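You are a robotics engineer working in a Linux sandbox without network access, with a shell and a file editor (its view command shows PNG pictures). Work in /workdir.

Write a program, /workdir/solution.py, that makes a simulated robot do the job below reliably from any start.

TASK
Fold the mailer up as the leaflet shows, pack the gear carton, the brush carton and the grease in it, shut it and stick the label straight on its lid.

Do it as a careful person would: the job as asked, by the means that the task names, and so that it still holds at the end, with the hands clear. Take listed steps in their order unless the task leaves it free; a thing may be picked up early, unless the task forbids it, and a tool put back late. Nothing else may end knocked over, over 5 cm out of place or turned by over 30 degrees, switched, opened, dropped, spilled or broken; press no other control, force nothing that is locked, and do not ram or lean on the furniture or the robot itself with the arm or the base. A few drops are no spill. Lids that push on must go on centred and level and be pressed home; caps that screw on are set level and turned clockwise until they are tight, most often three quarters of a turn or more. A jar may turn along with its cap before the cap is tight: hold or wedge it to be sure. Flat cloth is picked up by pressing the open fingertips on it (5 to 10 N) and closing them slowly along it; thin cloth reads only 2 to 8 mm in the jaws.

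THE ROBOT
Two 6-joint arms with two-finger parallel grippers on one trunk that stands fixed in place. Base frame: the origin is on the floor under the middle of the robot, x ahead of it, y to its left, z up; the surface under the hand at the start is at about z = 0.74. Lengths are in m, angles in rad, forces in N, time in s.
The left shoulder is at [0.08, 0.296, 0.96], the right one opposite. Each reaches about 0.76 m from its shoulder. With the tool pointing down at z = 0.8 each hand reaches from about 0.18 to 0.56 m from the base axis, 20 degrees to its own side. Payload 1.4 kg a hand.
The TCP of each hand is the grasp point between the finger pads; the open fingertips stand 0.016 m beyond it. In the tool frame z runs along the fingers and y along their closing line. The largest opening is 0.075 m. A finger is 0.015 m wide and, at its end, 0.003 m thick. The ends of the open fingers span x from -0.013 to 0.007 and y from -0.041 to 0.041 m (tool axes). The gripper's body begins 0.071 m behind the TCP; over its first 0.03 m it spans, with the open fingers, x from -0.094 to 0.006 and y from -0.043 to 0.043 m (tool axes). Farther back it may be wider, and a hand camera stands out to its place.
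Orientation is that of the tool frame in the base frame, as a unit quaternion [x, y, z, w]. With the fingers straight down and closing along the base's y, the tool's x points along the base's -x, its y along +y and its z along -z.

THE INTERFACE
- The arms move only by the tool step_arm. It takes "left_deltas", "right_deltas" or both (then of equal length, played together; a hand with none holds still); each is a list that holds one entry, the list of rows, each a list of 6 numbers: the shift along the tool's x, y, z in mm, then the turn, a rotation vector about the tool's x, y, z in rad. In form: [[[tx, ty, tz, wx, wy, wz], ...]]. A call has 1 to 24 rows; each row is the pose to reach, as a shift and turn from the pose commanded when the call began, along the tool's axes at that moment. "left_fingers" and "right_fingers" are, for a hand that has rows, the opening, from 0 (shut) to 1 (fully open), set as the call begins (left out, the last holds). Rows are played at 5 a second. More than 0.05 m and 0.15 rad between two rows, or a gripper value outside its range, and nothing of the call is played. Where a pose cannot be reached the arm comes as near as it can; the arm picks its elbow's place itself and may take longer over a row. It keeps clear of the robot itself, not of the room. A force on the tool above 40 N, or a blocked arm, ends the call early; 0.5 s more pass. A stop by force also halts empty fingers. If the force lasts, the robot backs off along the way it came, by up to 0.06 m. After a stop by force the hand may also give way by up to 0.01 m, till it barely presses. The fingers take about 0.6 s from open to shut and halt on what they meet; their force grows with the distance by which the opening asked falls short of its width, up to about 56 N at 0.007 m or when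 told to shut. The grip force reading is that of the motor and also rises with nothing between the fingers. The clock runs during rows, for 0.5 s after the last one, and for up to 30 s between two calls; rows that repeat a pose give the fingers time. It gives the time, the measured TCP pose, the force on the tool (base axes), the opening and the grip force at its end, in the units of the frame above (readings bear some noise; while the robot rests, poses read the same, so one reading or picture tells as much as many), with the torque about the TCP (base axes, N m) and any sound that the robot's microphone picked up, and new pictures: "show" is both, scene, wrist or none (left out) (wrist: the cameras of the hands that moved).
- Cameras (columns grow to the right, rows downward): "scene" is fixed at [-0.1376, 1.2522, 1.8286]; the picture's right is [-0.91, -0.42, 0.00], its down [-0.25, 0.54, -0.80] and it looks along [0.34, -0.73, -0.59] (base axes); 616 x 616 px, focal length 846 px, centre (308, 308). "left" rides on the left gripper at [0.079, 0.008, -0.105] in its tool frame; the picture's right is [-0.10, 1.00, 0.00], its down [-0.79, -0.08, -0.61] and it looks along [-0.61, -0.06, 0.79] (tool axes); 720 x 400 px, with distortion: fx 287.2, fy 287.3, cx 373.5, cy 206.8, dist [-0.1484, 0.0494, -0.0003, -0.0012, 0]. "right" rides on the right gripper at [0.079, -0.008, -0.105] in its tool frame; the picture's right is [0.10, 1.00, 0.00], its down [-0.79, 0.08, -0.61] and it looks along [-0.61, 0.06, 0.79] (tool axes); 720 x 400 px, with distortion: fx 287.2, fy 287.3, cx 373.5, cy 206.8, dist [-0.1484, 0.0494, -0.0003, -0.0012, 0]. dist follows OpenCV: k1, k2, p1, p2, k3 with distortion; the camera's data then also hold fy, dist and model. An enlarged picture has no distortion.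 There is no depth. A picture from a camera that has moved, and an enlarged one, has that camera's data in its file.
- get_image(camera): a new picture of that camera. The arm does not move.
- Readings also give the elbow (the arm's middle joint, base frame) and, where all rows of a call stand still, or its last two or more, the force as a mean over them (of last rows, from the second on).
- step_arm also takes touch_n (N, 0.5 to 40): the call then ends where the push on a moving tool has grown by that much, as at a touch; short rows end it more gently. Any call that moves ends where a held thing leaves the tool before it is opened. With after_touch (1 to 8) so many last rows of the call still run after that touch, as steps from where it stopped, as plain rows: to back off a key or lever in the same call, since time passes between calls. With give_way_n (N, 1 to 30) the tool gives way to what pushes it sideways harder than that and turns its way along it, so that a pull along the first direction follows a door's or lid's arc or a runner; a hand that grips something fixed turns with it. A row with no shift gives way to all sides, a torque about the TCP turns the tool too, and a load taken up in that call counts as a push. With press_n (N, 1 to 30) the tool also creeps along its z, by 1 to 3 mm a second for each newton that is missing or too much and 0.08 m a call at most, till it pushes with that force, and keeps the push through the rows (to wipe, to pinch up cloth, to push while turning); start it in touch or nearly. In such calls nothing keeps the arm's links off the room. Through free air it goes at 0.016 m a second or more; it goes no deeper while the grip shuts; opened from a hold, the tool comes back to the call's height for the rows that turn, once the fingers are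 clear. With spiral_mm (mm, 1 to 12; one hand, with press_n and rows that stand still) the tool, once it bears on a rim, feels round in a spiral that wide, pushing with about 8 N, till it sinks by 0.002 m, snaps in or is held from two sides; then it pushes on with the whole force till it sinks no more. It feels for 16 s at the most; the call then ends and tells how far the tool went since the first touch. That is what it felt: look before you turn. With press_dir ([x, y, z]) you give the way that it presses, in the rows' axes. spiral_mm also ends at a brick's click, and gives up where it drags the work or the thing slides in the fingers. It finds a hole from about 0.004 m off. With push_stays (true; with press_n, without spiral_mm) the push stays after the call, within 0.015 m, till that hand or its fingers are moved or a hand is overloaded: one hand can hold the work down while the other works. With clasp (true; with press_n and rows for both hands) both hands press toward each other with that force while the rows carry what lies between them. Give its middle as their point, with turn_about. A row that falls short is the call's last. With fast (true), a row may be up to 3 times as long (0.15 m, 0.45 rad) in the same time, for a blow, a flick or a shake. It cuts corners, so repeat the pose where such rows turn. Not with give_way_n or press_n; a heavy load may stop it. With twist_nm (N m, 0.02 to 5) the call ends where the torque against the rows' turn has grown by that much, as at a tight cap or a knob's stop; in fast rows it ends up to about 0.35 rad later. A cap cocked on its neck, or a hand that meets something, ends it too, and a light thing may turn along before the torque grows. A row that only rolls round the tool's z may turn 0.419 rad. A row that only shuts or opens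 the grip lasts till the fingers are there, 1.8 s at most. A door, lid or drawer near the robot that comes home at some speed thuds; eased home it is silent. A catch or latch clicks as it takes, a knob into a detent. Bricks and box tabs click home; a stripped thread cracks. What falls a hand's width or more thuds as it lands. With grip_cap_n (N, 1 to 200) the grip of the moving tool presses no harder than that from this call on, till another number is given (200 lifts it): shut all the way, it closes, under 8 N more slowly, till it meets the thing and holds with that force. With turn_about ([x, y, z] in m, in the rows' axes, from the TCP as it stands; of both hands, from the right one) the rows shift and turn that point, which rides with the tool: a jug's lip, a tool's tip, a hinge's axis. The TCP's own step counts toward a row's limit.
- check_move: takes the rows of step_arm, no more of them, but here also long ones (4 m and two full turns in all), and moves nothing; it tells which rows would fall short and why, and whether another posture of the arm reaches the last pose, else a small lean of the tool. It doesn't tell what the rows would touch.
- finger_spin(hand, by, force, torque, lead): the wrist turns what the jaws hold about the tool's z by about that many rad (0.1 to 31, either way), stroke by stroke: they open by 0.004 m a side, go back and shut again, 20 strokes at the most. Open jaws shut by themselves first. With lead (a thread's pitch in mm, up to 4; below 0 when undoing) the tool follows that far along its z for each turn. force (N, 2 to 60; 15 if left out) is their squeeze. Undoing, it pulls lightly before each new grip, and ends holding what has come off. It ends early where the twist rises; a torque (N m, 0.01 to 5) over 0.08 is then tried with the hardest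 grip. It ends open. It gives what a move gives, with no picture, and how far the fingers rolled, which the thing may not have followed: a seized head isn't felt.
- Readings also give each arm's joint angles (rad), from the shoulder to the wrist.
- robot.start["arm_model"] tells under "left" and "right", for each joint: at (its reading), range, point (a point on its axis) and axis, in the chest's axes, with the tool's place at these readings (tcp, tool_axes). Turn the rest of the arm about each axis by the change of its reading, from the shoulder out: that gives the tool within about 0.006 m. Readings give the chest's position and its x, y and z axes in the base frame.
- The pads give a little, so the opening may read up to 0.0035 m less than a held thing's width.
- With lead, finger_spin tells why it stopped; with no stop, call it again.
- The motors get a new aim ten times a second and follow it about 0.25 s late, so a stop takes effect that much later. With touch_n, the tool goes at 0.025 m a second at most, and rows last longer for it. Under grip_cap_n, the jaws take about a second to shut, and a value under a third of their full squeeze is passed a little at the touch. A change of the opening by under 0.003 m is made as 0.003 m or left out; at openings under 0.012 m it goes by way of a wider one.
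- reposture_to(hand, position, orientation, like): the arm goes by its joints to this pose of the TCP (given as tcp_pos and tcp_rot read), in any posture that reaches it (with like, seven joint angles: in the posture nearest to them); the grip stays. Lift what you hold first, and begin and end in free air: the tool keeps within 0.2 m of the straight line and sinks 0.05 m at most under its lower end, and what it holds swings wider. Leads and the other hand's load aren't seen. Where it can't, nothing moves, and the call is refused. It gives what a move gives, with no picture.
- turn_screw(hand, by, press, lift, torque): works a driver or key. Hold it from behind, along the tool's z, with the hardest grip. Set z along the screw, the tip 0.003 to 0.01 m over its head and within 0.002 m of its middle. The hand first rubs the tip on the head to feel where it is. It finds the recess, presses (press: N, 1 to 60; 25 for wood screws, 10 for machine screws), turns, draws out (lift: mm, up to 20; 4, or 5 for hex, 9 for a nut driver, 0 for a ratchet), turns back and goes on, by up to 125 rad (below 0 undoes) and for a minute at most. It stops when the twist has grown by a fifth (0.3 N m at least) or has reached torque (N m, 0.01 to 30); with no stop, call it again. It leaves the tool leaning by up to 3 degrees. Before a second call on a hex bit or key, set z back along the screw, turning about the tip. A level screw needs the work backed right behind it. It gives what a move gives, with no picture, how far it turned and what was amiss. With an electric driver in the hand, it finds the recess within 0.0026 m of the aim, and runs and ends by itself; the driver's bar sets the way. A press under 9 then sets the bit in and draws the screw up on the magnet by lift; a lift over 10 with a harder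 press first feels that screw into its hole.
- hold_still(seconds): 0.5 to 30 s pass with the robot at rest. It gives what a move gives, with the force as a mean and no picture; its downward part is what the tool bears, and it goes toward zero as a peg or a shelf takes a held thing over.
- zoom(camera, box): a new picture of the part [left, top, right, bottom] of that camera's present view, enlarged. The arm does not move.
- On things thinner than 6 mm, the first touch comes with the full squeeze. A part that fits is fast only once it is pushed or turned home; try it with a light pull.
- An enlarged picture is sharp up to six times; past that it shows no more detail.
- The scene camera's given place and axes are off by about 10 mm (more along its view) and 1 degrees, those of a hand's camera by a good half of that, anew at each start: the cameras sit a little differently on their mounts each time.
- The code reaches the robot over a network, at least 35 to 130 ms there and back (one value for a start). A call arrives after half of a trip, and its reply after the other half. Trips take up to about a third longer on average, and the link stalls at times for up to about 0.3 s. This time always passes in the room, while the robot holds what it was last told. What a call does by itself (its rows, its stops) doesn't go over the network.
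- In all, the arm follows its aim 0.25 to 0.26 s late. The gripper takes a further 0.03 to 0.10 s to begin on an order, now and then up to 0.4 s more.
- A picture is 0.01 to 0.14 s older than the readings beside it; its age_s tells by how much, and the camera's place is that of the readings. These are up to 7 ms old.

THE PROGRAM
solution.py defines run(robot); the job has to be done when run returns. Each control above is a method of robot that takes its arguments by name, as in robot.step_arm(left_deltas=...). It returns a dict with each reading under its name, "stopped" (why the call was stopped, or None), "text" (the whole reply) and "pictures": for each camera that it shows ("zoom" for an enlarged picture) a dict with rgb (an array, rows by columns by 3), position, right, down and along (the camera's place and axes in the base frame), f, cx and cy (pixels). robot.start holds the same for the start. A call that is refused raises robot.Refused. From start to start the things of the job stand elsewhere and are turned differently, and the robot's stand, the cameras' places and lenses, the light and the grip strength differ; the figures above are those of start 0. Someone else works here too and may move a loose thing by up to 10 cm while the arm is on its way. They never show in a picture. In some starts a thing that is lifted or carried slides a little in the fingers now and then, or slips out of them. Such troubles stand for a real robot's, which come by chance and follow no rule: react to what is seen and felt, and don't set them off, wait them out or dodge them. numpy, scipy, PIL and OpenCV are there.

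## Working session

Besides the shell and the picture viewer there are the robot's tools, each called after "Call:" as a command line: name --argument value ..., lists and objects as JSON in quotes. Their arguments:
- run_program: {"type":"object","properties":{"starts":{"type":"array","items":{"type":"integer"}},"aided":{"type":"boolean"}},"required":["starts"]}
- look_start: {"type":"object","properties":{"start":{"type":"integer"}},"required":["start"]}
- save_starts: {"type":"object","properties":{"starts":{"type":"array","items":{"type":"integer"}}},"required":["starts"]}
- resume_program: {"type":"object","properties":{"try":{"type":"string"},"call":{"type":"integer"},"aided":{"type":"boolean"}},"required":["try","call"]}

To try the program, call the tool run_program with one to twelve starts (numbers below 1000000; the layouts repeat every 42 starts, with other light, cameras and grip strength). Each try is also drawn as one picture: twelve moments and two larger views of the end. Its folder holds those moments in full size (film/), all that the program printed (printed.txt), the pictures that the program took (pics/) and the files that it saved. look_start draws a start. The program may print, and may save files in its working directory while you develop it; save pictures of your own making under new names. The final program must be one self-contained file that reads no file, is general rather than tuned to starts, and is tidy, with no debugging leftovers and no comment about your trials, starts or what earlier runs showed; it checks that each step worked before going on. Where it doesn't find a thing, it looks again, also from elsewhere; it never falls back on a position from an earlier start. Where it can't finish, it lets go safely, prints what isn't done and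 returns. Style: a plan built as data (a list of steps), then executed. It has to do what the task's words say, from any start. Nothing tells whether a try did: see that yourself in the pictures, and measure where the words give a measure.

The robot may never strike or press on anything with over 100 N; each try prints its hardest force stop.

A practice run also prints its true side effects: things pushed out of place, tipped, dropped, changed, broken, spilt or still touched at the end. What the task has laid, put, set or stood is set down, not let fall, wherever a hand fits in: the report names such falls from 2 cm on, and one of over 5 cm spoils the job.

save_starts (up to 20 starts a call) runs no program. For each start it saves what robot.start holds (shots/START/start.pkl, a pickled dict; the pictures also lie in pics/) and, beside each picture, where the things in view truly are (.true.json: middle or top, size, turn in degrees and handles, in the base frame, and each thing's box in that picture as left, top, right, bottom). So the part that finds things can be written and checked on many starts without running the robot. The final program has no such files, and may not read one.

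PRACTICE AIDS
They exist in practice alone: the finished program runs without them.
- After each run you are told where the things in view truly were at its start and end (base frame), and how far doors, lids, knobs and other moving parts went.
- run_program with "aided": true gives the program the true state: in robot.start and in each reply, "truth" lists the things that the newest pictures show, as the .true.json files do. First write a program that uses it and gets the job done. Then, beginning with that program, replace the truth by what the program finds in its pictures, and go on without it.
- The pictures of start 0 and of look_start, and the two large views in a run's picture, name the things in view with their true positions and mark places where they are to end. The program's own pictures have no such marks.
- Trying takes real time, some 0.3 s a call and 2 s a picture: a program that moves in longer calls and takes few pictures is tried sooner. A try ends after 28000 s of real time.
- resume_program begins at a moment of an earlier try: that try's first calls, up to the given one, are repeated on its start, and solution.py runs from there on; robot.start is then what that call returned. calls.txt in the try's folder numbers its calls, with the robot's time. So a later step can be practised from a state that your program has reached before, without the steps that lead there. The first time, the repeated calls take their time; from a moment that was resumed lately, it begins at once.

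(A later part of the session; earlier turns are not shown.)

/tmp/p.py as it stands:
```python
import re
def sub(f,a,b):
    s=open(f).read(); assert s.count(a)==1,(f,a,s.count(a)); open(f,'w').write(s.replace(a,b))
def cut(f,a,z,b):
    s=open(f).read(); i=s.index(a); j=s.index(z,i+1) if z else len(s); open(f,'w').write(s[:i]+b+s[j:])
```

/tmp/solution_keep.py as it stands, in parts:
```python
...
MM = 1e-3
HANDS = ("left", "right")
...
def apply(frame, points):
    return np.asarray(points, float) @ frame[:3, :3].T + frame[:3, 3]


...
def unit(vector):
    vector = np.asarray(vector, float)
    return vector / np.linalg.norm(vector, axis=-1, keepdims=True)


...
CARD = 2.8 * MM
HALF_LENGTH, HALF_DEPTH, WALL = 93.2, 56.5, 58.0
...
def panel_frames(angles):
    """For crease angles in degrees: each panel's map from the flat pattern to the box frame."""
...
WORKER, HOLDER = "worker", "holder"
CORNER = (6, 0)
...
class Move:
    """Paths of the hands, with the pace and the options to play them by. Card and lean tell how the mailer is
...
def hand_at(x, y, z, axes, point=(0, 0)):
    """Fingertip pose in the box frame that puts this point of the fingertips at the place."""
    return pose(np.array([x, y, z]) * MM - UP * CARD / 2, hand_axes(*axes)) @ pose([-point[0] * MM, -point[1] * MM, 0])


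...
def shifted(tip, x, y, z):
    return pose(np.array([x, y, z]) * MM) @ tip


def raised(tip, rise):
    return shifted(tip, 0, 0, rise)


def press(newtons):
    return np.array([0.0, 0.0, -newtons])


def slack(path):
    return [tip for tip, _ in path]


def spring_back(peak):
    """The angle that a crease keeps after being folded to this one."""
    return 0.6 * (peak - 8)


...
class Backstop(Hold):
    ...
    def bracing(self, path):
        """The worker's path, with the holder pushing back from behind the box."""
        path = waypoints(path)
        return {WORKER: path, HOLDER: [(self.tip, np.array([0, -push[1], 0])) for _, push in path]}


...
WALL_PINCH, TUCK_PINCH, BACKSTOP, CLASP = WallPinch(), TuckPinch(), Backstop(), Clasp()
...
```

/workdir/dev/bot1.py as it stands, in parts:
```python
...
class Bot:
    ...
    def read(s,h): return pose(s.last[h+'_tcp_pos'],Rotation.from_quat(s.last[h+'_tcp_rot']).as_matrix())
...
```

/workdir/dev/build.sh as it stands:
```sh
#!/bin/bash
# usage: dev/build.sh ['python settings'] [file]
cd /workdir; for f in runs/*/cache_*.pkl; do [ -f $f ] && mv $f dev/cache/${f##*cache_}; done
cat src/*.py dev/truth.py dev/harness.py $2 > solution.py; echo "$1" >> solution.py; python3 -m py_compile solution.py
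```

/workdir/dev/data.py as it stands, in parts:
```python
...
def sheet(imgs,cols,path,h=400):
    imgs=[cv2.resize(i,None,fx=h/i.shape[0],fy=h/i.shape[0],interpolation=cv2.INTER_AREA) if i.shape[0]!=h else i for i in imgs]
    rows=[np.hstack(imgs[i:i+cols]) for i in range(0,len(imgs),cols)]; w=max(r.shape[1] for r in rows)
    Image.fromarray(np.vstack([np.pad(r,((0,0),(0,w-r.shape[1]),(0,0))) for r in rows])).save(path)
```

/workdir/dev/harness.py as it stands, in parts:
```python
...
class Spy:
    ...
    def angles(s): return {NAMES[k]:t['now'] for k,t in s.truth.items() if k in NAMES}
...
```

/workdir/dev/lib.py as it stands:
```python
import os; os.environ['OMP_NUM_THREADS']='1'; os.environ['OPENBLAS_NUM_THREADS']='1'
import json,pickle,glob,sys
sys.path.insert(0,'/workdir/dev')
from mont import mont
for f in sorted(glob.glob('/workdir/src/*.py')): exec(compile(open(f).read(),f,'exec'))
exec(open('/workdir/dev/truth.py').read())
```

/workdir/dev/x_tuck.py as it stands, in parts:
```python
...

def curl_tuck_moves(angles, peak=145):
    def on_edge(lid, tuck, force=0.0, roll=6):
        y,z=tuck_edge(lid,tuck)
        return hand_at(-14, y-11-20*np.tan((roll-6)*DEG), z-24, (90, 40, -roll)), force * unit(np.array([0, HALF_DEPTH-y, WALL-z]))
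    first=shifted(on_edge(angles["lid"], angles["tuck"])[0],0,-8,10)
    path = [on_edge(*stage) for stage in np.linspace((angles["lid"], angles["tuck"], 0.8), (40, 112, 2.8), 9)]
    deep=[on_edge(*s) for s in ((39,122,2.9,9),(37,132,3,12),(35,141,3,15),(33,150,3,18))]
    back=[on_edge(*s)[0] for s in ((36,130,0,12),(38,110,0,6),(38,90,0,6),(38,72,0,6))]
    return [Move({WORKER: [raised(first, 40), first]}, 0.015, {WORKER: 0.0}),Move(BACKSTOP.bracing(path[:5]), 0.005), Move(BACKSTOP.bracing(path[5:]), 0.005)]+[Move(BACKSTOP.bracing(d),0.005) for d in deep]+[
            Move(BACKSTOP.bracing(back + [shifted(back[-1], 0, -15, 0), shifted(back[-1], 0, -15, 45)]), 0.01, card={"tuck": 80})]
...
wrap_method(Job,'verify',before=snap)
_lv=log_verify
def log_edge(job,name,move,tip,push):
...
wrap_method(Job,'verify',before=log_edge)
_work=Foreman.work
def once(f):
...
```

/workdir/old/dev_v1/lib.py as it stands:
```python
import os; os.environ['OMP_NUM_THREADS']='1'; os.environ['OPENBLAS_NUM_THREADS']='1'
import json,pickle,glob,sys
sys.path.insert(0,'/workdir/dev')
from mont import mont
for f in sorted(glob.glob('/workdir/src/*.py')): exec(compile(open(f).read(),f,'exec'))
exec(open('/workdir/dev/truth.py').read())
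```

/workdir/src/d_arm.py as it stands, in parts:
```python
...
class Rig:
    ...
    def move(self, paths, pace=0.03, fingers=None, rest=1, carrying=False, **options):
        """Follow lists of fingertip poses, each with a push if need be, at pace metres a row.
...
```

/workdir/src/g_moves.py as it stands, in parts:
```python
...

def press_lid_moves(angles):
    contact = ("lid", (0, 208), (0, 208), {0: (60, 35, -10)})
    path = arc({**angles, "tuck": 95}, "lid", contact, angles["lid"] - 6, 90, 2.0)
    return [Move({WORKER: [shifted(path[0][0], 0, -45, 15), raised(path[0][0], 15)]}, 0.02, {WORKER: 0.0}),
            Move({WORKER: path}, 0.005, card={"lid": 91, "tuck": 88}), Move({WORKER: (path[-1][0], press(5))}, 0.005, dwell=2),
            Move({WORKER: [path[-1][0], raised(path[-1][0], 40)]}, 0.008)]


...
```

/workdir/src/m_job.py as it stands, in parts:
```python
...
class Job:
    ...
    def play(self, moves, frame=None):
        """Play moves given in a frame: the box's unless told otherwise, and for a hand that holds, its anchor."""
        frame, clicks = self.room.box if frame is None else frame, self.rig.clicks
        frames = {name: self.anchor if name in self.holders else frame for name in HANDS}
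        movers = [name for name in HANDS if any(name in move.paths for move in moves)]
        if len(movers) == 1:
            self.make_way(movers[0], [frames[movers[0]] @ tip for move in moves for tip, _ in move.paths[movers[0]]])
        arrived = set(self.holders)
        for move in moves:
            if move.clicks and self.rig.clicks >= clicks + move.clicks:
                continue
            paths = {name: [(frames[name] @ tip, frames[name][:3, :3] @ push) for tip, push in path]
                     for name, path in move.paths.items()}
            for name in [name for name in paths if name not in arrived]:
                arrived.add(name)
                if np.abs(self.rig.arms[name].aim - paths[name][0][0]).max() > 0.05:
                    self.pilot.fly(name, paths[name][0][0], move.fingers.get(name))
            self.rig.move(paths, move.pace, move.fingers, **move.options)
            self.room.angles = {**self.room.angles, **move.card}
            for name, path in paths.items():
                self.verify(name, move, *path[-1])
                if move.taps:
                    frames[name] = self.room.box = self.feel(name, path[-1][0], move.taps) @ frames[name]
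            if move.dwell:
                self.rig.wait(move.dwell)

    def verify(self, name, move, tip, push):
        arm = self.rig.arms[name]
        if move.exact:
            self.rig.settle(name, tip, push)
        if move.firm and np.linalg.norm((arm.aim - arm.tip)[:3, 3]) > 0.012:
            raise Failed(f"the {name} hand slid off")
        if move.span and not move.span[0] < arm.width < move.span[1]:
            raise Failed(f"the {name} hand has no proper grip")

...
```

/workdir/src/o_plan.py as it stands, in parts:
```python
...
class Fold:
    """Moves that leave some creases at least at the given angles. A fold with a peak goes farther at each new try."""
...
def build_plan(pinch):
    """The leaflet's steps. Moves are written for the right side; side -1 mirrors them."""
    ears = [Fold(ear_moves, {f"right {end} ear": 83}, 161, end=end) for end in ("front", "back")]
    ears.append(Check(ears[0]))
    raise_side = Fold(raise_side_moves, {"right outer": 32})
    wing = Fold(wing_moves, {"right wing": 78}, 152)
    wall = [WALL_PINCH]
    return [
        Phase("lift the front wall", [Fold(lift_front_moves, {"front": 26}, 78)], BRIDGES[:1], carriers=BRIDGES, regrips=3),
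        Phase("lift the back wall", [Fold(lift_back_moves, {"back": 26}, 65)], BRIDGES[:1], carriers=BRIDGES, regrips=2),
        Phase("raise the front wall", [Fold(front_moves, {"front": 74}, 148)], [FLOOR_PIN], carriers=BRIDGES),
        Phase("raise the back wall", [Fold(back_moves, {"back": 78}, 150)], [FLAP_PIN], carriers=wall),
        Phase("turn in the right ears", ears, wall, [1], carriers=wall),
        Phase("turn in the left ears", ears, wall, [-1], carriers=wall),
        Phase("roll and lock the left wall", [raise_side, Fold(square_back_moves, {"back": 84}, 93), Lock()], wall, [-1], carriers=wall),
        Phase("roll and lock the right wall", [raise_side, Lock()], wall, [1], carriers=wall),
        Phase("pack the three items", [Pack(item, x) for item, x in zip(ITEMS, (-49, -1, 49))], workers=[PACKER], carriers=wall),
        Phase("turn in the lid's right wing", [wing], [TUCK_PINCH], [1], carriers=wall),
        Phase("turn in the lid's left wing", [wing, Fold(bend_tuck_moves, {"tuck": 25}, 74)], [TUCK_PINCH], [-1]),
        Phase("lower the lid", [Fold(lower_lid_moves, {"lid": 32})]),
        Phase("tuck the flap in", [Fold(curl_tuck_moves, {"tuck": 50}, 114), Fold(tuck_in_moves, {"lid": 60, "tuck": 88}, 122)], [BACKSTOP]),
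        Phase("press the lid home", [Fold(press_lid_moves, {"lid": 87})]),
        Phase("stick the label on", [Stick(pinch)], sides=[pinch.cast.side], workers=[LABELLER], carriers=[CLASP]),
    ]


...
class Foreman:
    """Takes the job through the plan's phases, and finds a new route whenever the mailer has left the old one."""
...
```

```bash
cd /workdir; d=$(ls -d runs/* | tail -1); cat $d/log.txt | cut -c1-170 | tail -n +8; ls $d/pics/*.png
```

```text
     . 690 R [-1 88 30] m[1 -3 -0] F[0 -1 1] w42.5  box[-0.5 -1.3 -0.4]
  do curl_tuck_moves  L-1 Backstop try 0 690
          lid 37.9 tuck 37.9 edge [-60 160] tips [[-81.0, 139.0], [-81.0, 139.0]] lid z there 237
     . 692 L [13 -83 143] m[1 4 2] F[1 1 -0] w0.0 front=90 box[-0.5 -1.3 -0.4]
          lid 41.9 tuck 66.0 edge [-66 127] tips [[-75.0, 94.0], [-75.0, 94.0]] lid z there 207
     . 696 L [11 -78 98] m[3 7 3] F[1 3 -2] w0.0 tuck=66 lid=42 rbe=90 box[-0.2 -2.6 -0.9]
     . 696 R [-0 85 32] m[0 -0 -2] F[-0 -2 -0] w42.2  box[-0.2 -2.6 -0.9]
          lid 40.6 tuck 107.4 edge [-43 100] tips [[-50.0, 68.0], [-50.0, 68.0]] lid z there 185
     . 700 L [11 -53 72] m[3 3 3] F[0 3 -1] w0.0 tuck=107 rfe=90 box[-0.2 -2.7 -1.1]
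     . 700 R [-0 85 32] m[0 -0 -2] F[0 -3 -0] w42.2  box[-0.2 -2.7 -1.1]
          lid 39.2 tuck 115.8 edge [-36 99] tips [[-41.0, 66.0], [-41.0, 66.0]] lid z there 180
     . 704 L [12 -45 70] m[2 2 2] F[1 3 -1] w0.0 tuck=116 lid=39 box[-0.2 -2.7 -1.1]
     . 704 R [-0 84 32] m[0 0 -2] F[-0 -3 -0] w42.2  box[-0.2 -2.7 -1.1]
          lid 38.2 tuck 120.4 edge [-31 98] tips [[-34.0, 67.0], [-34.0, 67.0]] lid z there 176
     . 708 L [11 -38 71] m[3 4 2] F[1 3 -2] w0.0 tuck=120 box[-0.2 -2.7 -1.1]
     . 708 R [-0 85 32] m[0 -0 -2] F[-0 -3 -0] w42.0  box[-0.2 -2.7 -1.1]
          lid 35.0 tuck 127.9 edge [-23 101] tips [[-24.0, 69.0], [-24.0, 69.0]] lid z there 176
     . 712 L [12 -28 73] m[2 2 1] F[1 3 -2] w0.0 tuck=128 lid=35 box[-0.2 -2.7 -1.1]
     . 712 R [0 85 32] m[-0 -0 -2] F[-0 -3 -0] w42.2  box[-0.2 -2.7 -1.1]
          lid 32.7 tuck 133.4 edge [-16 102] tips [[-16.0, 71.0], [-16.0, 71.0]] lid z there 174
     . 716 L [12 -20 75] m[2 3 1] F[1 3 -3] w0.0 tuck=133 lid=33 box[-0.2 -2.7 -1.1]
     . 716 R [0 85 32] m[-0 -1 -2] F[-0 -3 -0] w42.2  box[-0.2 -2.7 -1.1]
          lid 38.1 tuck 74.1 edge [-59 128] tips [[-84.0, 145.0], [-84.0, 145.0]] lid z there 240
     . 717 L [13 -87 149] m[1 1 2] F[0 0 0] w0.0 tuck=74 lid=38 box[-0.2 -2.3 -1.0]
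     . 717 R [0 87 31] m[-0 -2 -1] F[0 -1 0] w42.5  box[-0.2 -2.3 -1.0]
   measure [719, 720, 721] [356 22 6] moved[0.2 -2.3 -0.7] 1.0s sc 257 ag 0.85 err[0.4 0.0 0.2] tuck=76(74)
  do tuck_in_moves  L-1 Backstop try 0 721
## end call 721 t 1453 pics 23 cpu 5 real 75
runs/074_start0/pics/744_zoom.png
runs/074_start0/pics/746_right.png
runs/074_start0/pics/747_zoom.png
runs/074_start0/pics/753_left.png
runs/074_start0/pics/754_right.png
runs/074_start0/pics/755_zoom.png
runs/074_start0/pics/757_left.png
runs/074_start0/pics/758_right.png
runs/074_start0/pics/759_zoom.png
runs/074_start0/pics/761_left.png
runs/074_start0/pics/762_right.png
runs/074_start0/pics/763_zoom.png
runs/074_start0/pics/765_left.png
runs/074_start0/pics/766_right.png
runs/074_start0/pics/767_zoom.png
runs/074_start0/pics/769_left.png
runs/074_start0/pics/770_right.png
runs/074_start0/pics/771_zoom.png
runs/074_start0/pics/773_left.png
runs/074_start0/pics/774_right.png
runs/074_start0/pics/775_zoom.png
runs/074_start0/pics/778_left.png
runs/074_start0/pics/779_zoom.png
runs/074_start0/pics/780_right.png
```

```bash
cd /workdir; python3 - <<'EOF'
exec(open('dev/data.py').read())
d='runs/074_start0/pics/'
ims=[np.array(Image.open(d+f+'.png').convert('RGB')) for f in ('753_left','754_right','755_zoom','757_left','758_right','759_zoom','773_left','774_right','775_zoom')]
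sheet(ims,3,'/tmp/a.png',360)
EOF
```

```text
(no output)
```

View /tmp/a.png

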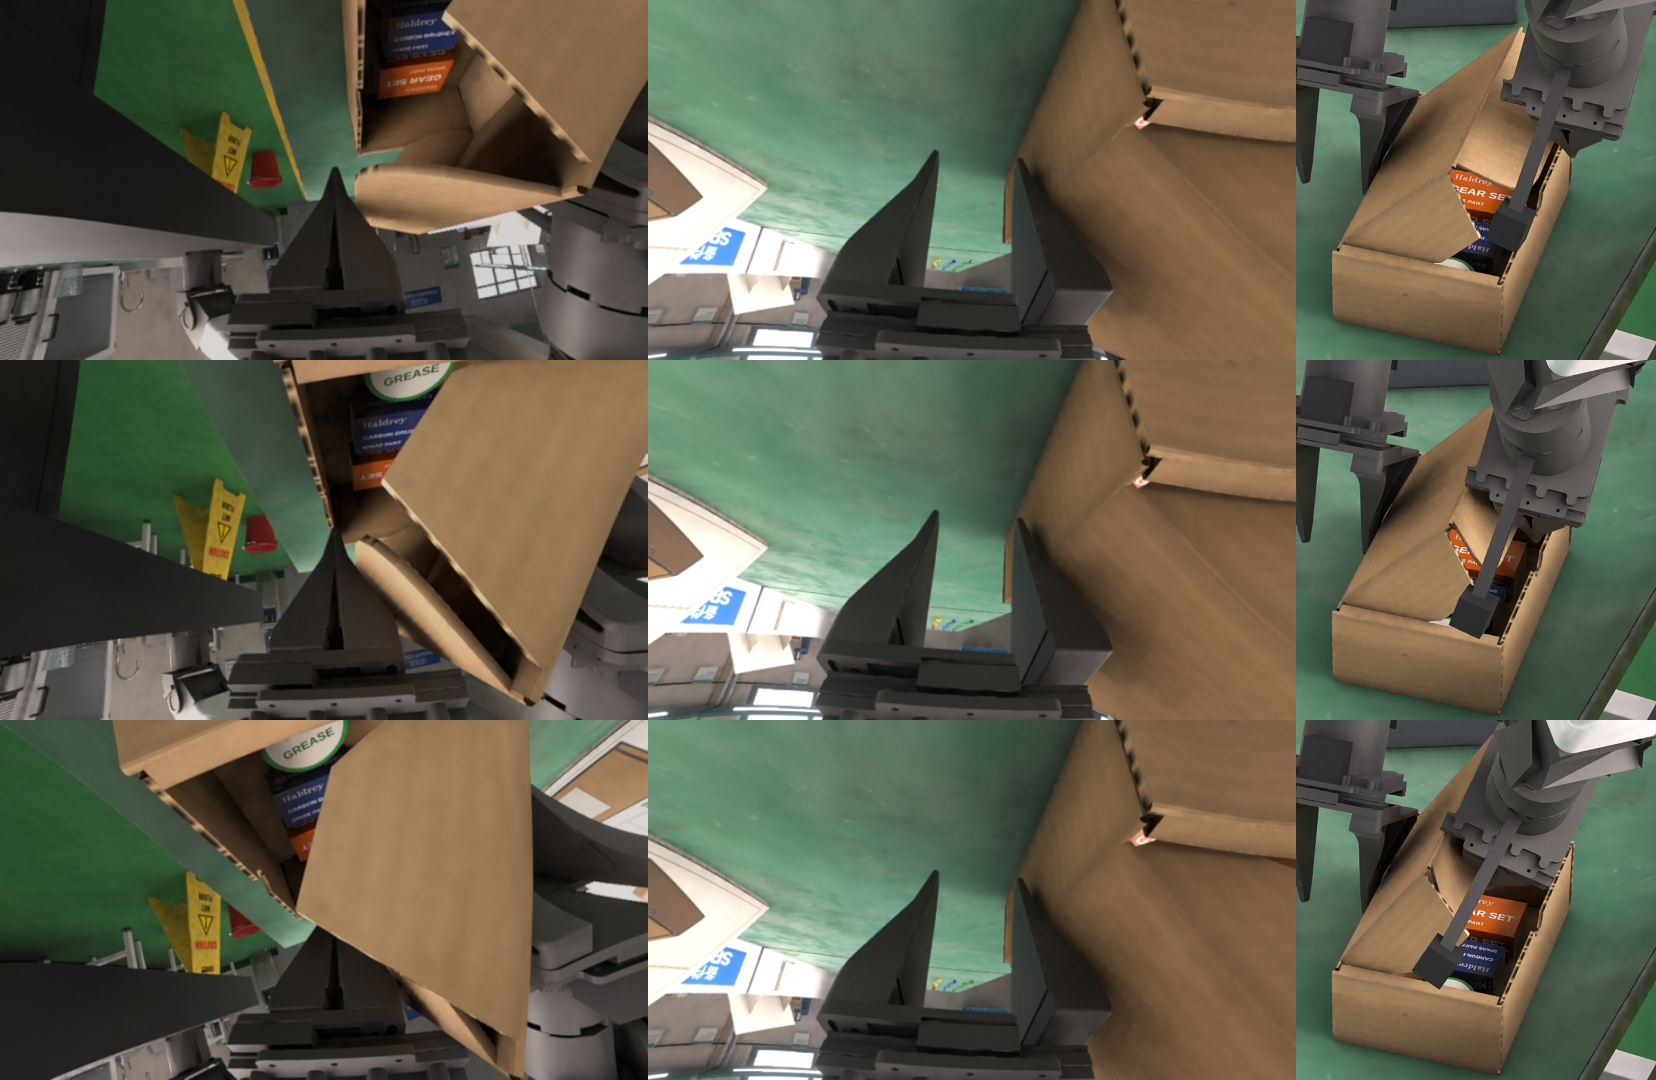

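```bash
cd /workdir; python3 - <<'EOF'
exec(open('/tmp/p.py').read())
cut('src/g_moves.py','def curl_tuck_moves','def press_lid_moves','''def curl_tuck_moves(angles, peak=136):
    """The shut fingers' flaring flank pushes the tuck flap's edge toward the lid's hinge, which bends the flap under."""
    def on_edge(lid, tuck, roll, force=0.0):
        _, y, z = apply(panel_frames({**angles, "lid": lid, "tuck": tuck})["tuck"], [0, 0.2755, 0]) / MM
        return hand_at(-14, y - 12 + roll / 2, z - 22, (90, 40, -roll)), force * unit(np.array([0, HALF_DEPTH - y, WALL - z]))

    path = [on_edge(*stage) for stage in np.linspace((angles["lid"], angles["tuck"], 6, 0.8), (40, 110, 6, 2.8), 9)]
    deep = [on_edge(*stage) for stage in np.linspace((39, 118, 9, 2.9), (33, peak, 19, 3.2), 4)]
    back = slack([on_edge(*stage) for stage in ((36, 120, 10), (38, 100, 6), (38, spring_back(peak) - 8, 6))])
    first = shifted(path[0][0], 0, -12, 8)
    return [Move({WORKER: [raised(first, 40), first]}, 0.015, {WORKER: 0.0}),
            Move(BACKSTOP.bracing(path[:5]), 0.005), Move(BACKSTOP.bracing(path[5:]), 0.005, card={"tuck": 110}),
            Move(BACKSTOP.bracing(deep), 0.005, card={"lid": 33, "tuck": peak}, dwell=1),
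            Move(BACKSTOP.bracing(back + [shifted(back[-1], 0, -12, 0), shifted(back[-1], 0, -12, 55)]), 0.01,
                 card={"lid": 38, "tuck": spring_back(peak)})]


def tuck_in_moves(angles, peak=117):
    """One fingertip on the flap's face takes the lid down and curls the flap; the other then sinks the lid,
    so that the flap goes in behind the front wall."""
    def leading(y, z, width=54):
        return hand_at(12, y, z, (88, 40, -18), (CORNER[0], width / 2))

    def curling(lid, tuck, force=0.0, down=0.0):
        face = panel_frames({**angles, "lid": lid, "tuck": tuck})["tuck"]
        _, y, z = apply(face, [0, 0.265, -CARD / 2]) / MM
        return leading(y, z + 1.4), force * face[:3, 2] + press(down)

    lid, now = angles["lid"], angles["tuck"]
    low, first = min(lid + 16, 58), curling(lid - 4, now)[0]
    dip = [curling(*stage) for stage in ((lid, now, 0.3), ((lid + low) / 2, now + 2, 1.0), (low, now + 12, 1.7))]
    curl = [curling(*stage) for stage in np.linspace((low, now + 24, 2.1, 0.4), (55, peak, 2.4, 1.4), 3)]
    moves = [Move({WORKER: [shifted(first, 0, -10, 20), first]}, 0.012, {WORKER: 0.054}),
             Move(BACKSTOP.bracing(dip), 0.005),
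             Move(BACKSTOP.bracing(curl), 0.005, card={"lid": 55, "tuck": peak}, firm=True)]
    for y, z, width, forth, down in ((-40, 70, 52, 2.4, 2.4), (-42, 64, 47, 2.2, 3.0)):
        last = leading(y + 0.6 * (peak - 117), z, width)
        moves.append(Move(BACKSTOP.bracing((last, np.array([0, forth, -down]))), 0.003, {WORKER: width * MM}, firm=True))
    return moves + [Move(BACKSTOP.bracing([(shifted(last, 0, -20, 2), press(2)), shifted(last, 0, -26, 12), shifted(last, 0, -30, 55)]),
                         0.006, card={"lid": 72, "tuck": 100})]


''')
sub('src/o_plan.py','Fold(curl_tuck_moves, {"tuck": 50}, 114), Fold(tuck_in_moves, {"lid": 60, "tuck": 88}, 122)','Fold(curl_tuck_moves, {"tuck": 67}, 136), Fold(tuck_in_moves, {"lid": 62, "tuck": 86}, 117)')
s=open('dev/x_tuck.py').read()
i=s.index('def curl_tuck_moves'); j=s.index('_lv=log_verify'); k=s.index('_work=Foreman.work')
open('dev/x_tuck.py','w').write(s[:i]+s[j:k])
EOF
dev/build.sh "SETBACKS=[2]; REAL_LIMIT=900" dev/x_tuck.py
```

```text
(no output)
```

Call:
resume_program --try "070_start0" --call 685 --aided true

```text
start 0: the program ran to its end; ended at 1563 s after 61 calls; force stops 0; side effects: sp box flap is still touched; sp box back is still touched; picture: runs/075_start0/film.png
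truly, at the start (base frame, m): mailer middle [0.377, 0.004, 0.741], turned -104.0 degrees; gear carton middle [0.301, 0.287, 0.75], turned -97.0 degrees; mailer inside top [0.381, 0.003, 0.743], turned -104.0 degrees; brush carton middle [0.638, 0.302, 0.749], turned 142.0 degrees; grease middle [0.419, 0.329, 0.75], turned 54.0 degrees; label middle [0.46, -0.302, 0.815], turned -61.0 degrees; mailer right outer wall middle [0.347, -0.114, 0.741], turned to -0.0 degrees (shut 90.0, open 0.0); mailer right front ear middle [0.267, -0.086, 0.741], turned to -0.0 degrees (shut 90.0, open 0.0); mailer right wall top middle [0.339, -0.146, 0.741], turned to 0.0 degrees (shut 90.0, open 0.0); mailer right inner wall middle [0.331, -0.177, 0.741], turned to 0.0 degrees (shut 90.0, open 0.0); mailer left front ear middle [0.323, 0.136, 0.741], turned to -0.0 degrees (shut 90.0, open 0.0); mailer right back ear middle [0.43, -0.127, 0.741], turned to 0.0 degrees (shut 90.0, open 0.0); mailer front wall middle [0.294, 0.025, 0.741], turned to 0.0 degrees (shut 90.0, open 0.0); mailer left inner wall middle [0.423, 0.185, 0.741], turned to 0.0 degrees (shut 90.0, open 0.0); mailer left wall top middle [0.415, 0.155, 0.741], turned to 0.0 degrees (shut 90.0, open 0.0); mailer back wall middle [0.46, -0.017, 0.741], turned to -0.0 degrees (shut 90.0, open 0.0)
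truly, at the end (base frame, m): mailer middle [0.318, 0.02, 0.741], turned -81.0 degrees; gear carton middle [0.32, -0.024, 0.753], turned -169.0 degrees; mailer inside top [0.322, 0.021, 0.743], turned -81.0 degrees; brush carton middle [0.31, 0.024, 0.752], turned 9.0 degrees; grease middle [0.302, 0.074, 0.753], turned 19.0 degrees; label middle [0.46, -0.302, 0.815], turned -61.0 degrees; mailer tuck flap middle [0.279, 0.014, 0.834], turned to 114.3 degrees (shut 90.0, open 0.0); mailer back wall middle [0.374, 0.028, 0.771], turned to 90.7 degrees (shut 90.0, open 0.0); mailer lid middle [0.328, 0.021, 0.829], turned to 56.4 degrees (shut 90.0, open 0.0); mailer left lid wing middle [0.303, 0.101, 0.812], turned to 88.1 degrees (shut 90.0, open 0.0); mailer front wall middle [0.263, 0.011, 0.77], turned to 90.3 degrees (shut 90.0, open 0.0); mailer left wall top middle [0.305, 0.109, 0.8], turned to 81.2 degrees (shut 90.0, open 0.0); mailer right back ear middle [0.363, -0.064, 0.769], turned to 89.5 degrees (shut 90.0, open 0.0); mailer left inner wall middle [0.305, 0.105, 0.772], turned to 98.0 degrees (shut 90.0, open 0.0); mailer left front ear middle [0.274, 0.104, 0.769], turned to 89.5 degrees (shut 90.0, open 0.0); mailer left outer wall middle [0.304, 0.112, 0.771], turned to 89.6 degrees (shut 90.0, open 0.0)
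truly, parts that move: mailer right outer wall turns from 90 (shut) to 0 (open) degrees: -0 at the start, -0 to 89.6 on the way, 89.6 at the end; mailer right front ear turns from 90 (shut) to 0 (open) degrees: -0 at the start, -0 to -0 on the way, -0 at the end; mailer right wall top turns from 90 (shut) to 0 (open) degrees: 0 at the start, 0 to 80.6 on the way, 80.6 at the end; mailer right inner wall turns from 90 (shut) to 0 (open) degrees: 0 at the start, 0 to 98.7 on the way, 98.6 at the end; mailer left front ear turns from 90 (shut) to 0 (open) degrees: -0 at the start, -0 to 89.5 on the way, 89.5 at the end; mailer right back ear turns from 90 (shut) to 0 (open) degrees: 0 at the start, 0 to 89.5 on the way, 89.5 at the end; mailer front wall turns from 90 (shut) to 0 (open) degrees: 0 at the start, 0 to 90.5 on the way, 90.3 at the end; mailer left inner wall turns from 90 (shut) to 0 (open) degrees: 0 at the start, 0 to 98.1 on the way, 98 at the end
Setback at 'tuck the flap in': the right hand slid off
Setback at 'tuck the flap in': the right hand slid off
```

```bash
cd /workdir; d=$(ls -d runs/* | tail -1); cat $d/log.txt | cut -c1-170 | tail -n +8 | grep -v ' R \[-*[0-9] [89][0-9] 3' | awk '/## press/{p=1} !(p&&/ edge /)' | head -120
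```

```text
  do curl_tuck_moves  L-1 Backstop try 0 690
          lid 37.9 tuck 37.9 edge [-60 160] tips [[-88.0, 133.0], [-88.0, 133.0]] lid z there 246
     . 692 L [13 -90 137] m[1 4 2] F[-0 0 0] w0.0 front=90 box[-0.3 -1.4 -0.4]
          lid 41.3 tuck 67.0 edge [-65 127] tips [[-75.0, 91.0], [-75.0, 91.0]] lid z there 210
     . 693 L [12 -78 95] m[2 6 2] F[1 3 -1] w0.0 tuck=67 lid=41 box[-0.4 -2.5 -0.7]
          lid 39.2 tuck 107.9 edge [-42 102] tips [[-50.0, 67.0], [-50.0, 67.0]] lid z there 191
     . 694 L [12 -52 71] m[2 1 2] F[1 3 -1] w0.0 tuck=108 lid=39 lfe=90 box[-0.5 -2.4 -0.5]
          lid 29.4 tuck 132.1 edge [-15 107] tips [[-14.0, 72.0], [-14.0, 72.0]] lid z there 186
     . 695 L [12 -18 76] m[2 -1 -0] F[1 3 -2] w0.0 tuck=132 lid=29 box[-0.2 -2.5 -1.0]
          lid 37.5 tuck 72.7 edge [-59 130] tips [[-83.0, 153.0], [-83.0, 153.0]] lid z there 243
     . 697 L [13 -86 156] m[1 1 3] F[-0 0 1] w0.0 tuck=73 lid=38 box[-0.2 -2.4 -1.0]
   measure [699, 700, 701] [356 22 7] moved[-0.0 -2.2 -0.6] 2.0s sc 189 ag 0.80 err[0.2 0.3 0.4] lid=36(38) tuck=75(73)
  do tuck_in_moves  L-1 Backstop try 0 701
          lid 37.5 tuck 72.7 edge [-59 130] tips [[-45.0, 137.0], [6.0, 153.0]] lid z there 127
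     . 703 L [-8 -21 149] m[-0 2 3] F[-1 -0 1] w53.7 rbe=90 box[-0.2 -0.3 -0.4]
          lid 51.5 tuck 87.9 edge [-64 90] tips [[-58.0, 93.0], [-7.0, 110.0]] lid z there 111
     . 704 L [-11 -34 105] m[3 -0 2] F[0 1 -1] w53.7 tuck=88 lid=52 box[-0.2 -0.6 -0.5]
          lid 55.2 tuck 113.2 edge [-45 72] tips [[-43.0, 78.0], [9.0, 94.0]] lid z there 94
     . 705 L [-11 -19 90] m[2 3 3] F[0 3 -1] w53.7 tuck=113 lid=55 lo=90 box[-0.3 -1.3 -0.4]
          lid 59.5 tuck 120.8 edge [-39 64] tips [[-39.0, 71.0], [10.0, 87.0]] lid z there 88
     . 706 L [-11 -17 82] m[2 0 -1] F[2 4 -5] w51.0 tuck=121 lid=60 box[-0.3 -1.3 -0.4]
          lid 63.0 tuck 127.6 edge [-33 59] tips [[-35.0, 68.0], [8.0, 83.0]] lid z there 86
     . 707 L [-9 -16 79] m[1 -5 -4] F[2 2 -5] w46.4 tuck=128 lid=63 box[-0.0 -1.4 -0.4]
          lid 42.2 tuck 78.8 edge [-62 115] tips [[-53.0, 118.0], [-9.0, 132.0]] lid z there 133
     . 708 L [-8 -52 129] m[-0 1 1] F[-0 -0 1] w46.0 tuck=79 lid=42 box[-0.2 -19.4 1.6]
   measure [710, 711, 712] [338 19 8] moved[0.8 -19.0 1.2] 13.6s sc 348 ag 0.84 err[1.3 0.2 -0.3] lid=37(38) tuck=75(74) lw=84(88)
  do tuck_in_moves  L-1 Backstop try 1 713
          lid 38.1 tuck 73.6 edge [-59 128] tips [[-49.0, 134.0], [3.0, 150.0]] lid z there 129
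     . 715 L [-10 -24 145] m[1 2 3] F[-0 0 1] w54.3 tuck=74 lid=38 box[-1.2 -0.3 0.4]
          lid 53.2 tuck 87.2 edge [-65 86] tips [[-60.0, 90.0], [-8.0, 107.0]] lid z there 109
     . 716 L [-9 -35 102] m[1 -1 1] F[-1 0 1] w54.6 tuck=87 lid=53 box[-1.4 -0.2 0.1]
     . 716 R [2 93 26] m[-1 13 4] F[0 -1 1] w42.5  box[-1.4 -0.2 0.1]
          lid 56.9 tuck 114.7 edge [-44 69] tips [[-42.0, 75.0], [10.0, 91.0]] lid z there 91
     . 717 L [-9 -17 87] m[1 2 4] F[-1 2 1] w54.6 tuck=115 lid=57 box[-1.3 0.1 0.2]
     . 717 R [1 88 27] m[-0 18 3] F[-0 -1 -0] w42.5  box[-1.3 0.1 0.2]
!!!! Setback at 'tuck the flap in': the right hand slid off
  let go 717
     . 722 R [151 119 118] m[-0 0 2] F[0 0 0] w42.5 tuck=74 lid=38 box[-1.6 -0.3 -0.1]
   measure [724, 725] [337 20 8] moved[-0.3 -0.2 -0.0] 1.2s sc 207 ag 0.84 err[1.2 0.0 -0.1] lid=37(38) tuck=75(74)
  take L-1 Backstop 725
   measure [727, 728] [337 21 8] moved[-1.5 0.4 0.2] 0.2s sc 199 ag 0.85 err[-0.3 0.4 0.1] 
          lid 37.9 tuck 73.5 edge [-59 129] tips [[71.0, 28.0], [113.0, 28.0]] lid z there -12
          lid 37.8 tuck 73.5 edge [-59 129] tips [[69.0, 27.0], [110.0, 28.0]] lid z there -8
  do tuck_in_moves  L-1 Backstop try 0 730
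          lid 37.8 tuck 73.5 edge [-59 129] tips [[-49.0, 135.0], [2.0, 151.0]] lid z there 131
     . 732 L [-9 -25 146] m[1 4 3] F[-0 0 1] w54.1  box[0.3 -0.5 -0.3]
          lid 51.9 tuck 88.0 edge [-64 89] tips [[-59.0, 92.0], [-8.0, 108.0]] lid z there 111
     . 733 L [-11 -36 104] m[3 -0 0] F[1 2 -2] w54.1 tuck=88 lid=52 box[0.6 -1.5 -0.9]
          lid 56.2 tuck 113.2 edge [-45 70] tips [[-43.0, 76.0], [9.0, 92.0]] lid z there 93
     . 734 L [-11 -20 88] m[3 3 4] F[-1 2 -0] w54.1 tuck=113 lid=56 box[0.7 -2.5 -1.5]
          lid 60.3 tuck 121.9 edge [-38 62] tips [[-38.0, 69.0], [11.0, 85.0]] lid z there 87
     . 735 L [-10 -17 81] m[2 0 1] F[0 2 -3] w51.5 tuck=122 lid=60 box[0.7 -2.5 -1.5]
          lid 63.3 tuck 129.7 edge [-31 58] tips [[-34.0, 67.0], [9.0, 82.0]] lid z there 85
     . 736 L [-10 -16 78] m[1 -5 -3] F[1 2 -5] w46.0 tuck=130 lid=63 box[0.7 -2.6 -1.2]
          lid 41.4 tuck 81.8 edge [-60 115] tips [[-51.0, 118.0], [-8.0, 132.0]] lid z there 134
     . 737 L [-8 -53 129] m[-0 2 1] F[0 0 -0] w45.3 tuck=82 lid=41 box[0.2 -22.7 0.2]
   measure [739, 740, 741] [316 17 8] moved[0.6 -22.2 0.3] 12.8s sc 313 ag 0.83 err[0.7 0.3 0.3] lid=37(38) tuck=76(75)
  do tuck_in_moves  L-1 Backstop try 1 742
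          lid 38.1 tuck 75.1 edge [-59 127] tips [[-47.0, 134.0], [4.0, 151.0]] lid z there 128
     . 744 L [-10 -23 146] m[2 2 2] F[0 0 0] w54.1 tuck=75 lid=38 box[-0.5 -0.5 -0.1]
          lid 52.8 tuck 88.1 edge [-64 87] tips [[-58.0, 91.0], [-7.0, 108.0]] lid z there 109
     . 745 L [-10 -34 103] m[2 -1 0] F[1 2 -2] w54.3 tuck=88 lid=53 box[-0.5 -0.5 -0.1]
     . 745 R [1 95 27] m[-1 12 3] F[-0 -0 0] w42.0  box[-0.5 -0.5 -0.1]
          lid 56.4 tuck 114.3 edge [-45 70] tips [[-41.0, 77.0], [11.0, 93.0]] lid z there 91
     . 746 L [-10 -17 88] m[1 2 3] F[-1 2 -0] w54.3 tuck=114 lid=56 box[-0.5 -0.5 -0.1]
     . 746 R [1 88 27] m[-1 19 3] F[-0 -0 -0] w42.0  box[-0.5 -0.5 -0.1]
!!!! Setback at 'tuck the flap in': the right hand slid off
## end call 746 t 1563 pics 17 cpu 37 real 211
```

```bash
cd /workdir; python3 - <<'EOF'
exec(open('/tmp/p.py').read())
sub('src/g_moves.py','''    def leading(y, z, width=54):
        return hand_at(12, y, z, (88, 40, -18), (CORNER[0], width / 2))
''','''    def leading(y, z, width=54, roll=18):
        return hand_at(12, y, z, (88, 40, -roll), (CORNER[0], width / 2))
''')
cut('src/g_moves.py','''    for y, z, width, forth, down in ((-40, 70''','def press_lid_moves','''    for y, z, width, roll, forth, down in ((-44, 70, 53, 17, 1.6, 3), (-47, 64, 51, 15, 1.0, 4.2), (-55, 63, 48, 12, 0.4, 4.2)):
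        last = leading(y + 0.6 * (peak - 117), z, width, roll), np.array([0, forth, -down])
        moves.append(Move(BACKSTOP.bracing(last), 0.003, {WORKER: width * MM}, firm=True))
    last = leading(-70, 60, 48, 10)
    return moves + [Move(BACKSTOP.bracing((last, press(3))), 0.003, card={"lid": 78, "tuck": 94}),
                    Move({WORKER: [last, raised(last, 20), shifted(last, 0, -10, 60)]}, 0.008)]


''')
sub('src/m_job.py','''        frames = {name: self.anchor if name in self.holders else frame for name in HANDS}''','''        frames = {name: self.anchor if name in self.holders and self.grip.hold is not BACKSTOP else frame for name in HANDS}''')
sub('src/m_job.py','''and for a hand that holds, its anchor."""''','''and for a hand that holds on, its anchor."""''')
sub('src/m_job.py','''        if move.firm and np.linalg''','''        if move.firm and name not in self.holders and np.linalg''')
EOF
grep -n "firm" src/*.py | cut -c1-160; dev/build.sh "SETBACKS=[2]; REAL_LIMIT=900" dev/x_tuck.py
```

```text
src/f_hand.py:16:    till it arrives, a firm one must meet resistance, and one with clicks is left out once so many were heard.
src/f_hand.py:20:                 exact=False, firm=False, span=None, clicks=None, taps=(), **options):
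src/f_hand.py:23:        self.exact, self.firm, self.span, self.clicks, self.taps, self.options = exact, firm, span, clicks, taps, options
src/f_hand.py:170:            + [Move({HOLDER: (self.tip, press(force))}, 0.006, firm=True) for force in (5, 10, 15)]
src/f_hand.py:177:    """A pinch on the front wall, which stands the box firmly on the bench."""
src/g_moves.py:299:             Move(BACKSTOP.bracing(curl), 0.005, card={"lid": 55, "tuck": peak}, firm=True)]
src/g_moves.py:302:        moves.append(Move(BACKSTOP.bracing(last), 0.003, {WORKER: width * MM}, firm=True))
src/l_fit.py:184:        firmness = np.concatenate([give * self.leeway, [0.02, 0.02, 0.5 * MM, 0.4 * DEG, 0.4 * DEG, 0.1], *doubts]) ** -2.0
src/l_fit.py:194:                step = np.linalg.solve(weighted @ rows + np.diag(firmness), weighted @ misses - firmness * now)
src/m_job.py:182:        if move.firm and name not in self.holders and np.linalg.norm((arm.aim - arm.tip)[:3, 3]) > 0.012:
```

Call:
resume_program --try "070_start0" --call 685 --aided true

```text
start 0: the program ran to its end; ended at 1602 s after 103 calls; force stops 0; side effects: none; picture: runs/076_start0/film.png
truly, at the start (base frame, m): mailer middle [0.377, 0.004, 0.741], turned -104.0 degrees; gear carton middle [0.301, 0.287, 0.75], turned -97.0 degrees; mailer inside top [0.381, 0.003, 0.743], turned -104.0 degrees; brush carton middle [0.638, 0.302, 0.749], turned 142.0 degrees; grease middle [0.419, 0.329, 0.75], turned 54.0 degrees; label middle [0.46, -0.302, 0.815], turned -61.0 degrees; mailer right outer wall middle [0.347, -0.114, 0.741], turned to -0.0 degrees (shut 90.0, open 0.0); mailer right front ear middle [0.267, -0.086, 0.741], turned to -0.0 degrees (shut 90.0, open 0.0); mailer right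 wall top middle [0.339, -0.146, 0.741], turned to 0.0 degrees (shut 90.0, open 0.0); mailer right inner wall middle [0.331, -0.177, 0.741], turned to 0.0 degrees (shut 90.0, open 0.0); mailer left front ear middle [0.323, 0.136, 0.741], turned to -0.0 degrees (shut 90.0, open 0.0); mailer right back ear middle [0.43, -0.127, 0.741], turned to 0.0 degrees (shut 90.0, open 0.0); mailer front wall middle [0.294, 0.025, 0.741], turned to 0.0 degrees (shut 90.0, open 0.0); mailer left inner wall middle [0.423, 0.185, 0.741], turned to 0.0 degrees (shut 90.0, open 0.0); mailer left wall top middle [0.415, 0.155, 0.741], turned to 0.0 degrees (shut 90.0, open 0.0); mailer back wall middle [0.46, -0.017, 0.741], turned to -0.0 degrees (shut 90.0, open 0.0)
truly, at the end (base frame, m): mailer middle [0.386, -0.022, 0.741], turned -70.0 degrees; label middle [0.391, -0.043, 0.799], turned -69.0 degrees; label feeder middle [0.498, -0.281, 0.777], turned -61.0 degrees
truly, parts that move: mailer right outer wall turns from 90 (shut) to 0 (open) degrees: -0 at the start, -0 to 90.4 on the way, 89.6 at the end; mailer right front ear turns from 90 (shut) to 0 (open) degrees: -0 at the start, -0 to 89.9 on the way, 89.6 at the end; mailer right wall top turns from 90 (shut) to 0 (open) degrees: 0 at the start, 0 to 80.5 on the way, 80.5 at the end; mailer right inner wall turns from 90 (shut) to 0 (open) degrees: 0 at the start, 0 to 98.7 on the way, 98.7 at the end; mailer left front ear turns from 90 (shut) to 0 (open) degrees: -0 at the start, -0 to 90 on the way, 89.5 at the end; mailer right back ear turns from 90 (shut) to 0 (open) degrees: 0 at the start, 0 to 89.5 on the way, 89.5 at the end; mailer front wall turns from 90 (shut) to 0 (open) degrees: 0 at the start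, 0 to 90.5 on the way, 89.4 at the end; mailer left inner wall turns from 90 (shut) to 0 (open) degrees: 0 at the start, 0 to 98.1 on the way, 98 at the end
```

```bash
cd /workdir; d=$(ls -d runs/* | tail -1); cat $d/log.txt | cut -c1-170 | tail -n +20 | grep -v ' R \[-*[0-9] [89][0-9] 3' | awk '/## press/{p=1} !(p&&/ edge /)' | head -100
```

```text
          lid 36.6 tuck 72.4 edge [-58 132] tips [[-84.0, 153.0], [-84.0, 153.0]] lid z there 250
     . 697 L [13 -87 157] m[1 2 3] F[-1 0 1] w0.0 tuck=72 lid=37 box[-0.3 -2.4 -1.0]
   measure [699, 700, 701] [356 21 6] moved[0.8 -2.7 -0.9] 1.7s sc 215 ag 0.80 err[1.1 -0.3 0.1] lid=35(37) tuck=75(72)
  do tuck_in_moves  L-1 Backstop try 0 701
          lid 36.6 tuck 72.3 edge [-58 132] tips [[-45.0, 139.0], [6.0, 155.0]] lid z there 129
     . 703 L [-8 -20 151] m[0 3 3] F[-1 -0 1] w53.7 rbe=90 box[-1.1 0.3 -0.1]
          lid 50.1 tuck 88.0 edge [-63 93] tips [[-58.0, 95.0], [-7.0, 112.0]] lid z there 114
     . 704 L [-12 -34 107] m[3 0 2] F[1 1 -1] w53.7 tuck=88 lid=50 box[-0.9 -0.7 -0.1]
          lid 55.2 tuck 112.9 edge [-46 72] tips [[-44.0, 78.0], [8.0, 93.0]] lid z there 95
     . 705 L [-11 -19 89] m[3 3 4] F[0 3 -1] w53.7 tuck=113 lid=55 lo=90 box[-0.9 -0.6 -0.4]
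          lid 61.6 tuck 114.2 edge [-45 61] tips [[-44.0, 70.0], [7.0, 86.0]] lid z there 88
     . 706 L [-10 -21 82] m[2 1 -0] F[1 2 -5] w53.2 lid=62 box[-0.7 -1.2 -0.5]
          lid 71.4 tuck 113.4 edge [-45 43] tips [[-46.0, 64.0], [3.0, 77.0]] lid z there 79
     . 707 L [-10 -24 74] m[2 1 0] F[1 1 -5] w50.6 lid=71 box[-0.7 -1.5 -0.6]
          lid 72.4 tuck 117.0 edge [-41 42] tips [[-46.0, 64.0], [1.0, 76.0]] lid z there 78
     . 708 L [-9 -25 74] m[1 -7 -2] F[0 -1 -4] w48.4 tuck=117 box[-0.7 -1.5 -0.6]
          lid 79.8 tuck 98.6 edge [-54 28] tips [[-60.0, 61.0], [-13.0, 71.0]] lid z there 73
     . 709 L [-8 -39 70] m[0 -8 -2] F[-0 -2 -2] w47.7 tuck=99 lid=80 box[-0.8 -1.8 -0.6]
          lid 79.8 tuck 98.6 edge [-54 28] tips [[-82.0, 119.0], [-34.0, 127.0]] lid z there 77
     . 710 L [-10 -60 126] m[2 3 2] F[0 1 -0] w47.7  box[-0.6 -1.8 -0.6]
   measure [712, 713, 714] [354 21 6] moved[0.2 -1.8 -0.6] 0.7s sc 199 ag 0.79 err[0.7 0.1 -0.0] lid=80(80) tuck=88(99)
## press the lid home | call 714 t 1474 pics 8 cpu 6 real 69
     . 715 R [150 97 117] m[-0 2 3] F[1 -0 1] w42.5  box[-0.7 0.2 -0.1]
  do press_lid_moves  L-1 - try 0 715
   measure [717, 718] [354 21 6] moved[0.3 -0.1 0.0] 0.1s sc 192 ag 0.82 err[1.2 -0.1 0.2] tuck=88(99)
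     . 719 L [-1 -36 102] m[1 2 3] F[0 0 0] w0.0  box[-1.3 0.2 0.0]
     . 720 L [-8 -45 59] m[8 6 4] F[2 2 -4] w0.0 tuck=88 lid=91 box[-1.3 0.1 -0.0]
     . 721 L [-8 -45 59] m[8 6 4] F[2 1 -7] w0.0  box[-1.3 0.1 -0.0]
     . 723 L [-1 -41 100] m[1 3 2] F[-0 -0 1] w0.0  box[-1.3 0.2 0.0]
   measure [725, 726] [354 21 6] moved[-0.6 -0.1 0.1] 0.6s sc 285 ag 0.91 err[0.5 -0.3 0.2] lid=91(92) tuck=86(88)
## stick the label on | call 726 t 1497 pics 12 cpu 7 real 100
  take L-1 Clasp 726
   measure [728, 729] [354 22 6] moved[-0.5 0.1 0.2] 0.2s sc 236 ag 0.86 err[-0.1 -0.2 0.4] 
     . 732 L [-112 -4 19] m[2 4 3] F[-0 0 1] w0.0 rfe=90 box[-0.1 0.0 -0.3]
     . 732 R [109 -3 22] m[1 3 0] F[0 0 -0] w0.0  box[-0.1 0.0 -0.3]
     . 733 L [-96 -3 21] m[-2 3 1] F[3 -0 1] w0.0  box[-0.8 -0.2 0.1]
     . 733 R [94 -1 22] m[3 1 -0] F[-3 -0 1] w0.0  box[-0.8 -0.2 0.1]
  carry to [394 -18 23] 733
     . 734 L [-49 5 20] m[-0 2 2] F[3 1 1] w0.0  box[42.9 33.1 14.6]
     . 734 R [134 57 21] m[3 7 1] F[-3 -1 1] w0.0  box[42.9 33.1 14.6]
     . 735 L [-97 -2 20] m[-1 2 2] F[3 0 1] w0.0  box[-0.2 -1.9 -2.3]
     . 735 R [94 -4 21] m[4 4 1] F[-3 -0 1] w0.0  box[-0.2 -1.9 -2.3]
     . 736 L [-124 -2 80] m[1 2 2] F[-0 -0 1] w0.0  box[-0.2 -1.9 -2.3]
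     . 736 R [122 -2 79] m[0 2 3] F[1 -0 1] w0.0  box[-0.2 -1.9 -2.3]
   measure [738, 739] [392 -18 21] moved[-0.2 -1.8 -2.0] 0.1s sc 256 ag 0.89 err[-0.2 0.3 0.1] 
  do label  R-1 - try 0 739
   measure [741, 742] [393 -19 21] moved[0.3 0.4 -0.0] 0.2s sc 245 ag 0.88 err[0.0 0.7 0.1] 
   on lid None 745
   notice label 748 [455 -304 27] [-1.3 0.8 -1.0]
     . 750 R [294 -100 75] m[0 1 2] F[-0 0 0] w24.0  box[-0.0 -0.7 -0.1]
     . 751 R [291 -70 76] m[0 1 2] F[-0 0 0] w24.0  box[-0.0 -0.7 -0.1]
     . 752 R [295 -65 84] m[-4 -4 -7] F[-1 2 -2] w0.2  box[-0.0 -0.7 -0.1]
     . 753 R [292 -69 92] m[-0 0 0] F[-0 0 0] w0.2  box[-0.0 -0.7 -0.1]
     . 754 R [289 -60 116] m[1 1 1] F[-0 0 0] w0.2  box[-0.0 -0.7 -0.1]
     . 755 R [289 -59 161] m[1 -0 1] F[0 -1 1] w0.2  box[-0.0 -0.7 -0.1]
   notice label 756 False 
   measure [758, 759] [392 -19 21] moved[-0.0 -1.1 -0.1] 0.2s sc 173 ag 0.85 err[0.0 -0.4 0.0] 
     . 760 R [20 -8 119] m[1 2 2] F[0 -0 0] w0.2  box[-0.0 0.4 -0.0]
     . 761 R [20 -27 67] m[0 -1 -4] F[-2 3 -3] w0.2  box[-0.3 0.6 -0.3]
     . 762 R [22 -27 65] m[-1 3 2] F[-1 2 -1] w10.1  box[-0.2 0.9 -0.4]
     . 763 R [21 -36 65] m[-0 -1 1] F[0 -2 2] w10.1  box[1.1 -6.8 -0.6]
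     . 764 R [21 -56 64] m[-0 1 2] F[0 -1 1] w10.1  box[1.6 -10.2 -1.1]
     . 765 R [21 -62 115] m[0 1 1] F[-0 -0 0] w10.1  box[1.6 -10.2 -1.2]
     . 767 R [20 38 101] m[1 -0 0] F[0 0 0] w28.2  box[1.6 -10.2 -1.1]
     . 768 R [20 36 70] m[1 2 1] F[0 -0 1] w28.2  box[1.6 -10.2 -1.1]
     . 769 R [20 35 59] m[1 3 3] F[0 -0 -3] w28.2  box[1.6 -10.2 -1.1]
     . 770 R [20 36 69] m[0 1 3] F[0 0 1] w28.2  box[1.6 -10.2 -1.1]
     . 771 R [20 21 69] m[1 1 2] F[0 0 0] w28.2  box[1.6 -10.2 -1.1]
     . 772 R [20 19 59] m[1 2 2] F[0 -0 -3] w28.2  box[1.6 -10.2 -1.1]
     . 773 R [21 19 69] m[-0 3 2] F[0 0 1] w28.2  box[1.6 -10.2 -1.1]
     . 774 R [22 4 69] m[-1 2 1] F[-0 -0 1] w28.2  box[1.6 -10.2 -1.1]
     . 775 R [21 3 58] m[-1 3 2] F[-0 0 -3] w28.2  box[1.6 -10.2 -1.1]
     . 776 R [21 4 68] m[-0 2 3] F[-0 0 1] w28.2  box[1.6 -10.2 -1.1]
     . 777 R [20 -11 69] m[0 0 1] F[-0 0 0] w28.2  box[1.6 -10.2 -1.1]
     . 778 R [22 -14 57] m[-1 3 2] F[-0 0 -3] w28.2  box[1.6 -10.2 -1.1]
     . 779 R [21 -13 67] m[-0 3 2] F[-0 0 1] w28.2  box[1.6 -10.2 -1.1]
     . 780 R [21 -29 69] m[-0 2 -0] F[-0 0 0] w28.2  box[1.6 -10.2 -1.1]
     . 781 R [22 -30 56] m[-1 3 2] F[-0 -0 -3] w28.2  box[1.6 -10.2 -1.1]
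     . 782 R [20 -30 67] m[1 3 2] F[-0 0 0] w28.2  box[1.6 -10.2 -1.1]
     . 783 R [21 -29 107] m[-0 2 1] F[-0 0 0] w28.2  box[1.6 -10.2 -1.1]
   measure [785, 786] [384 -25 20] moved[2.8 -9.6 -1.1] 0.3s sc 260 ag 0.89 err[1.2 0.6 0.0] front=94(89) lid=91(91)
   on lid [20.2 -3.1 177.3] 787
  let go 787
## end call 788 t 1602 pics 27 cpu 13 real 225
```

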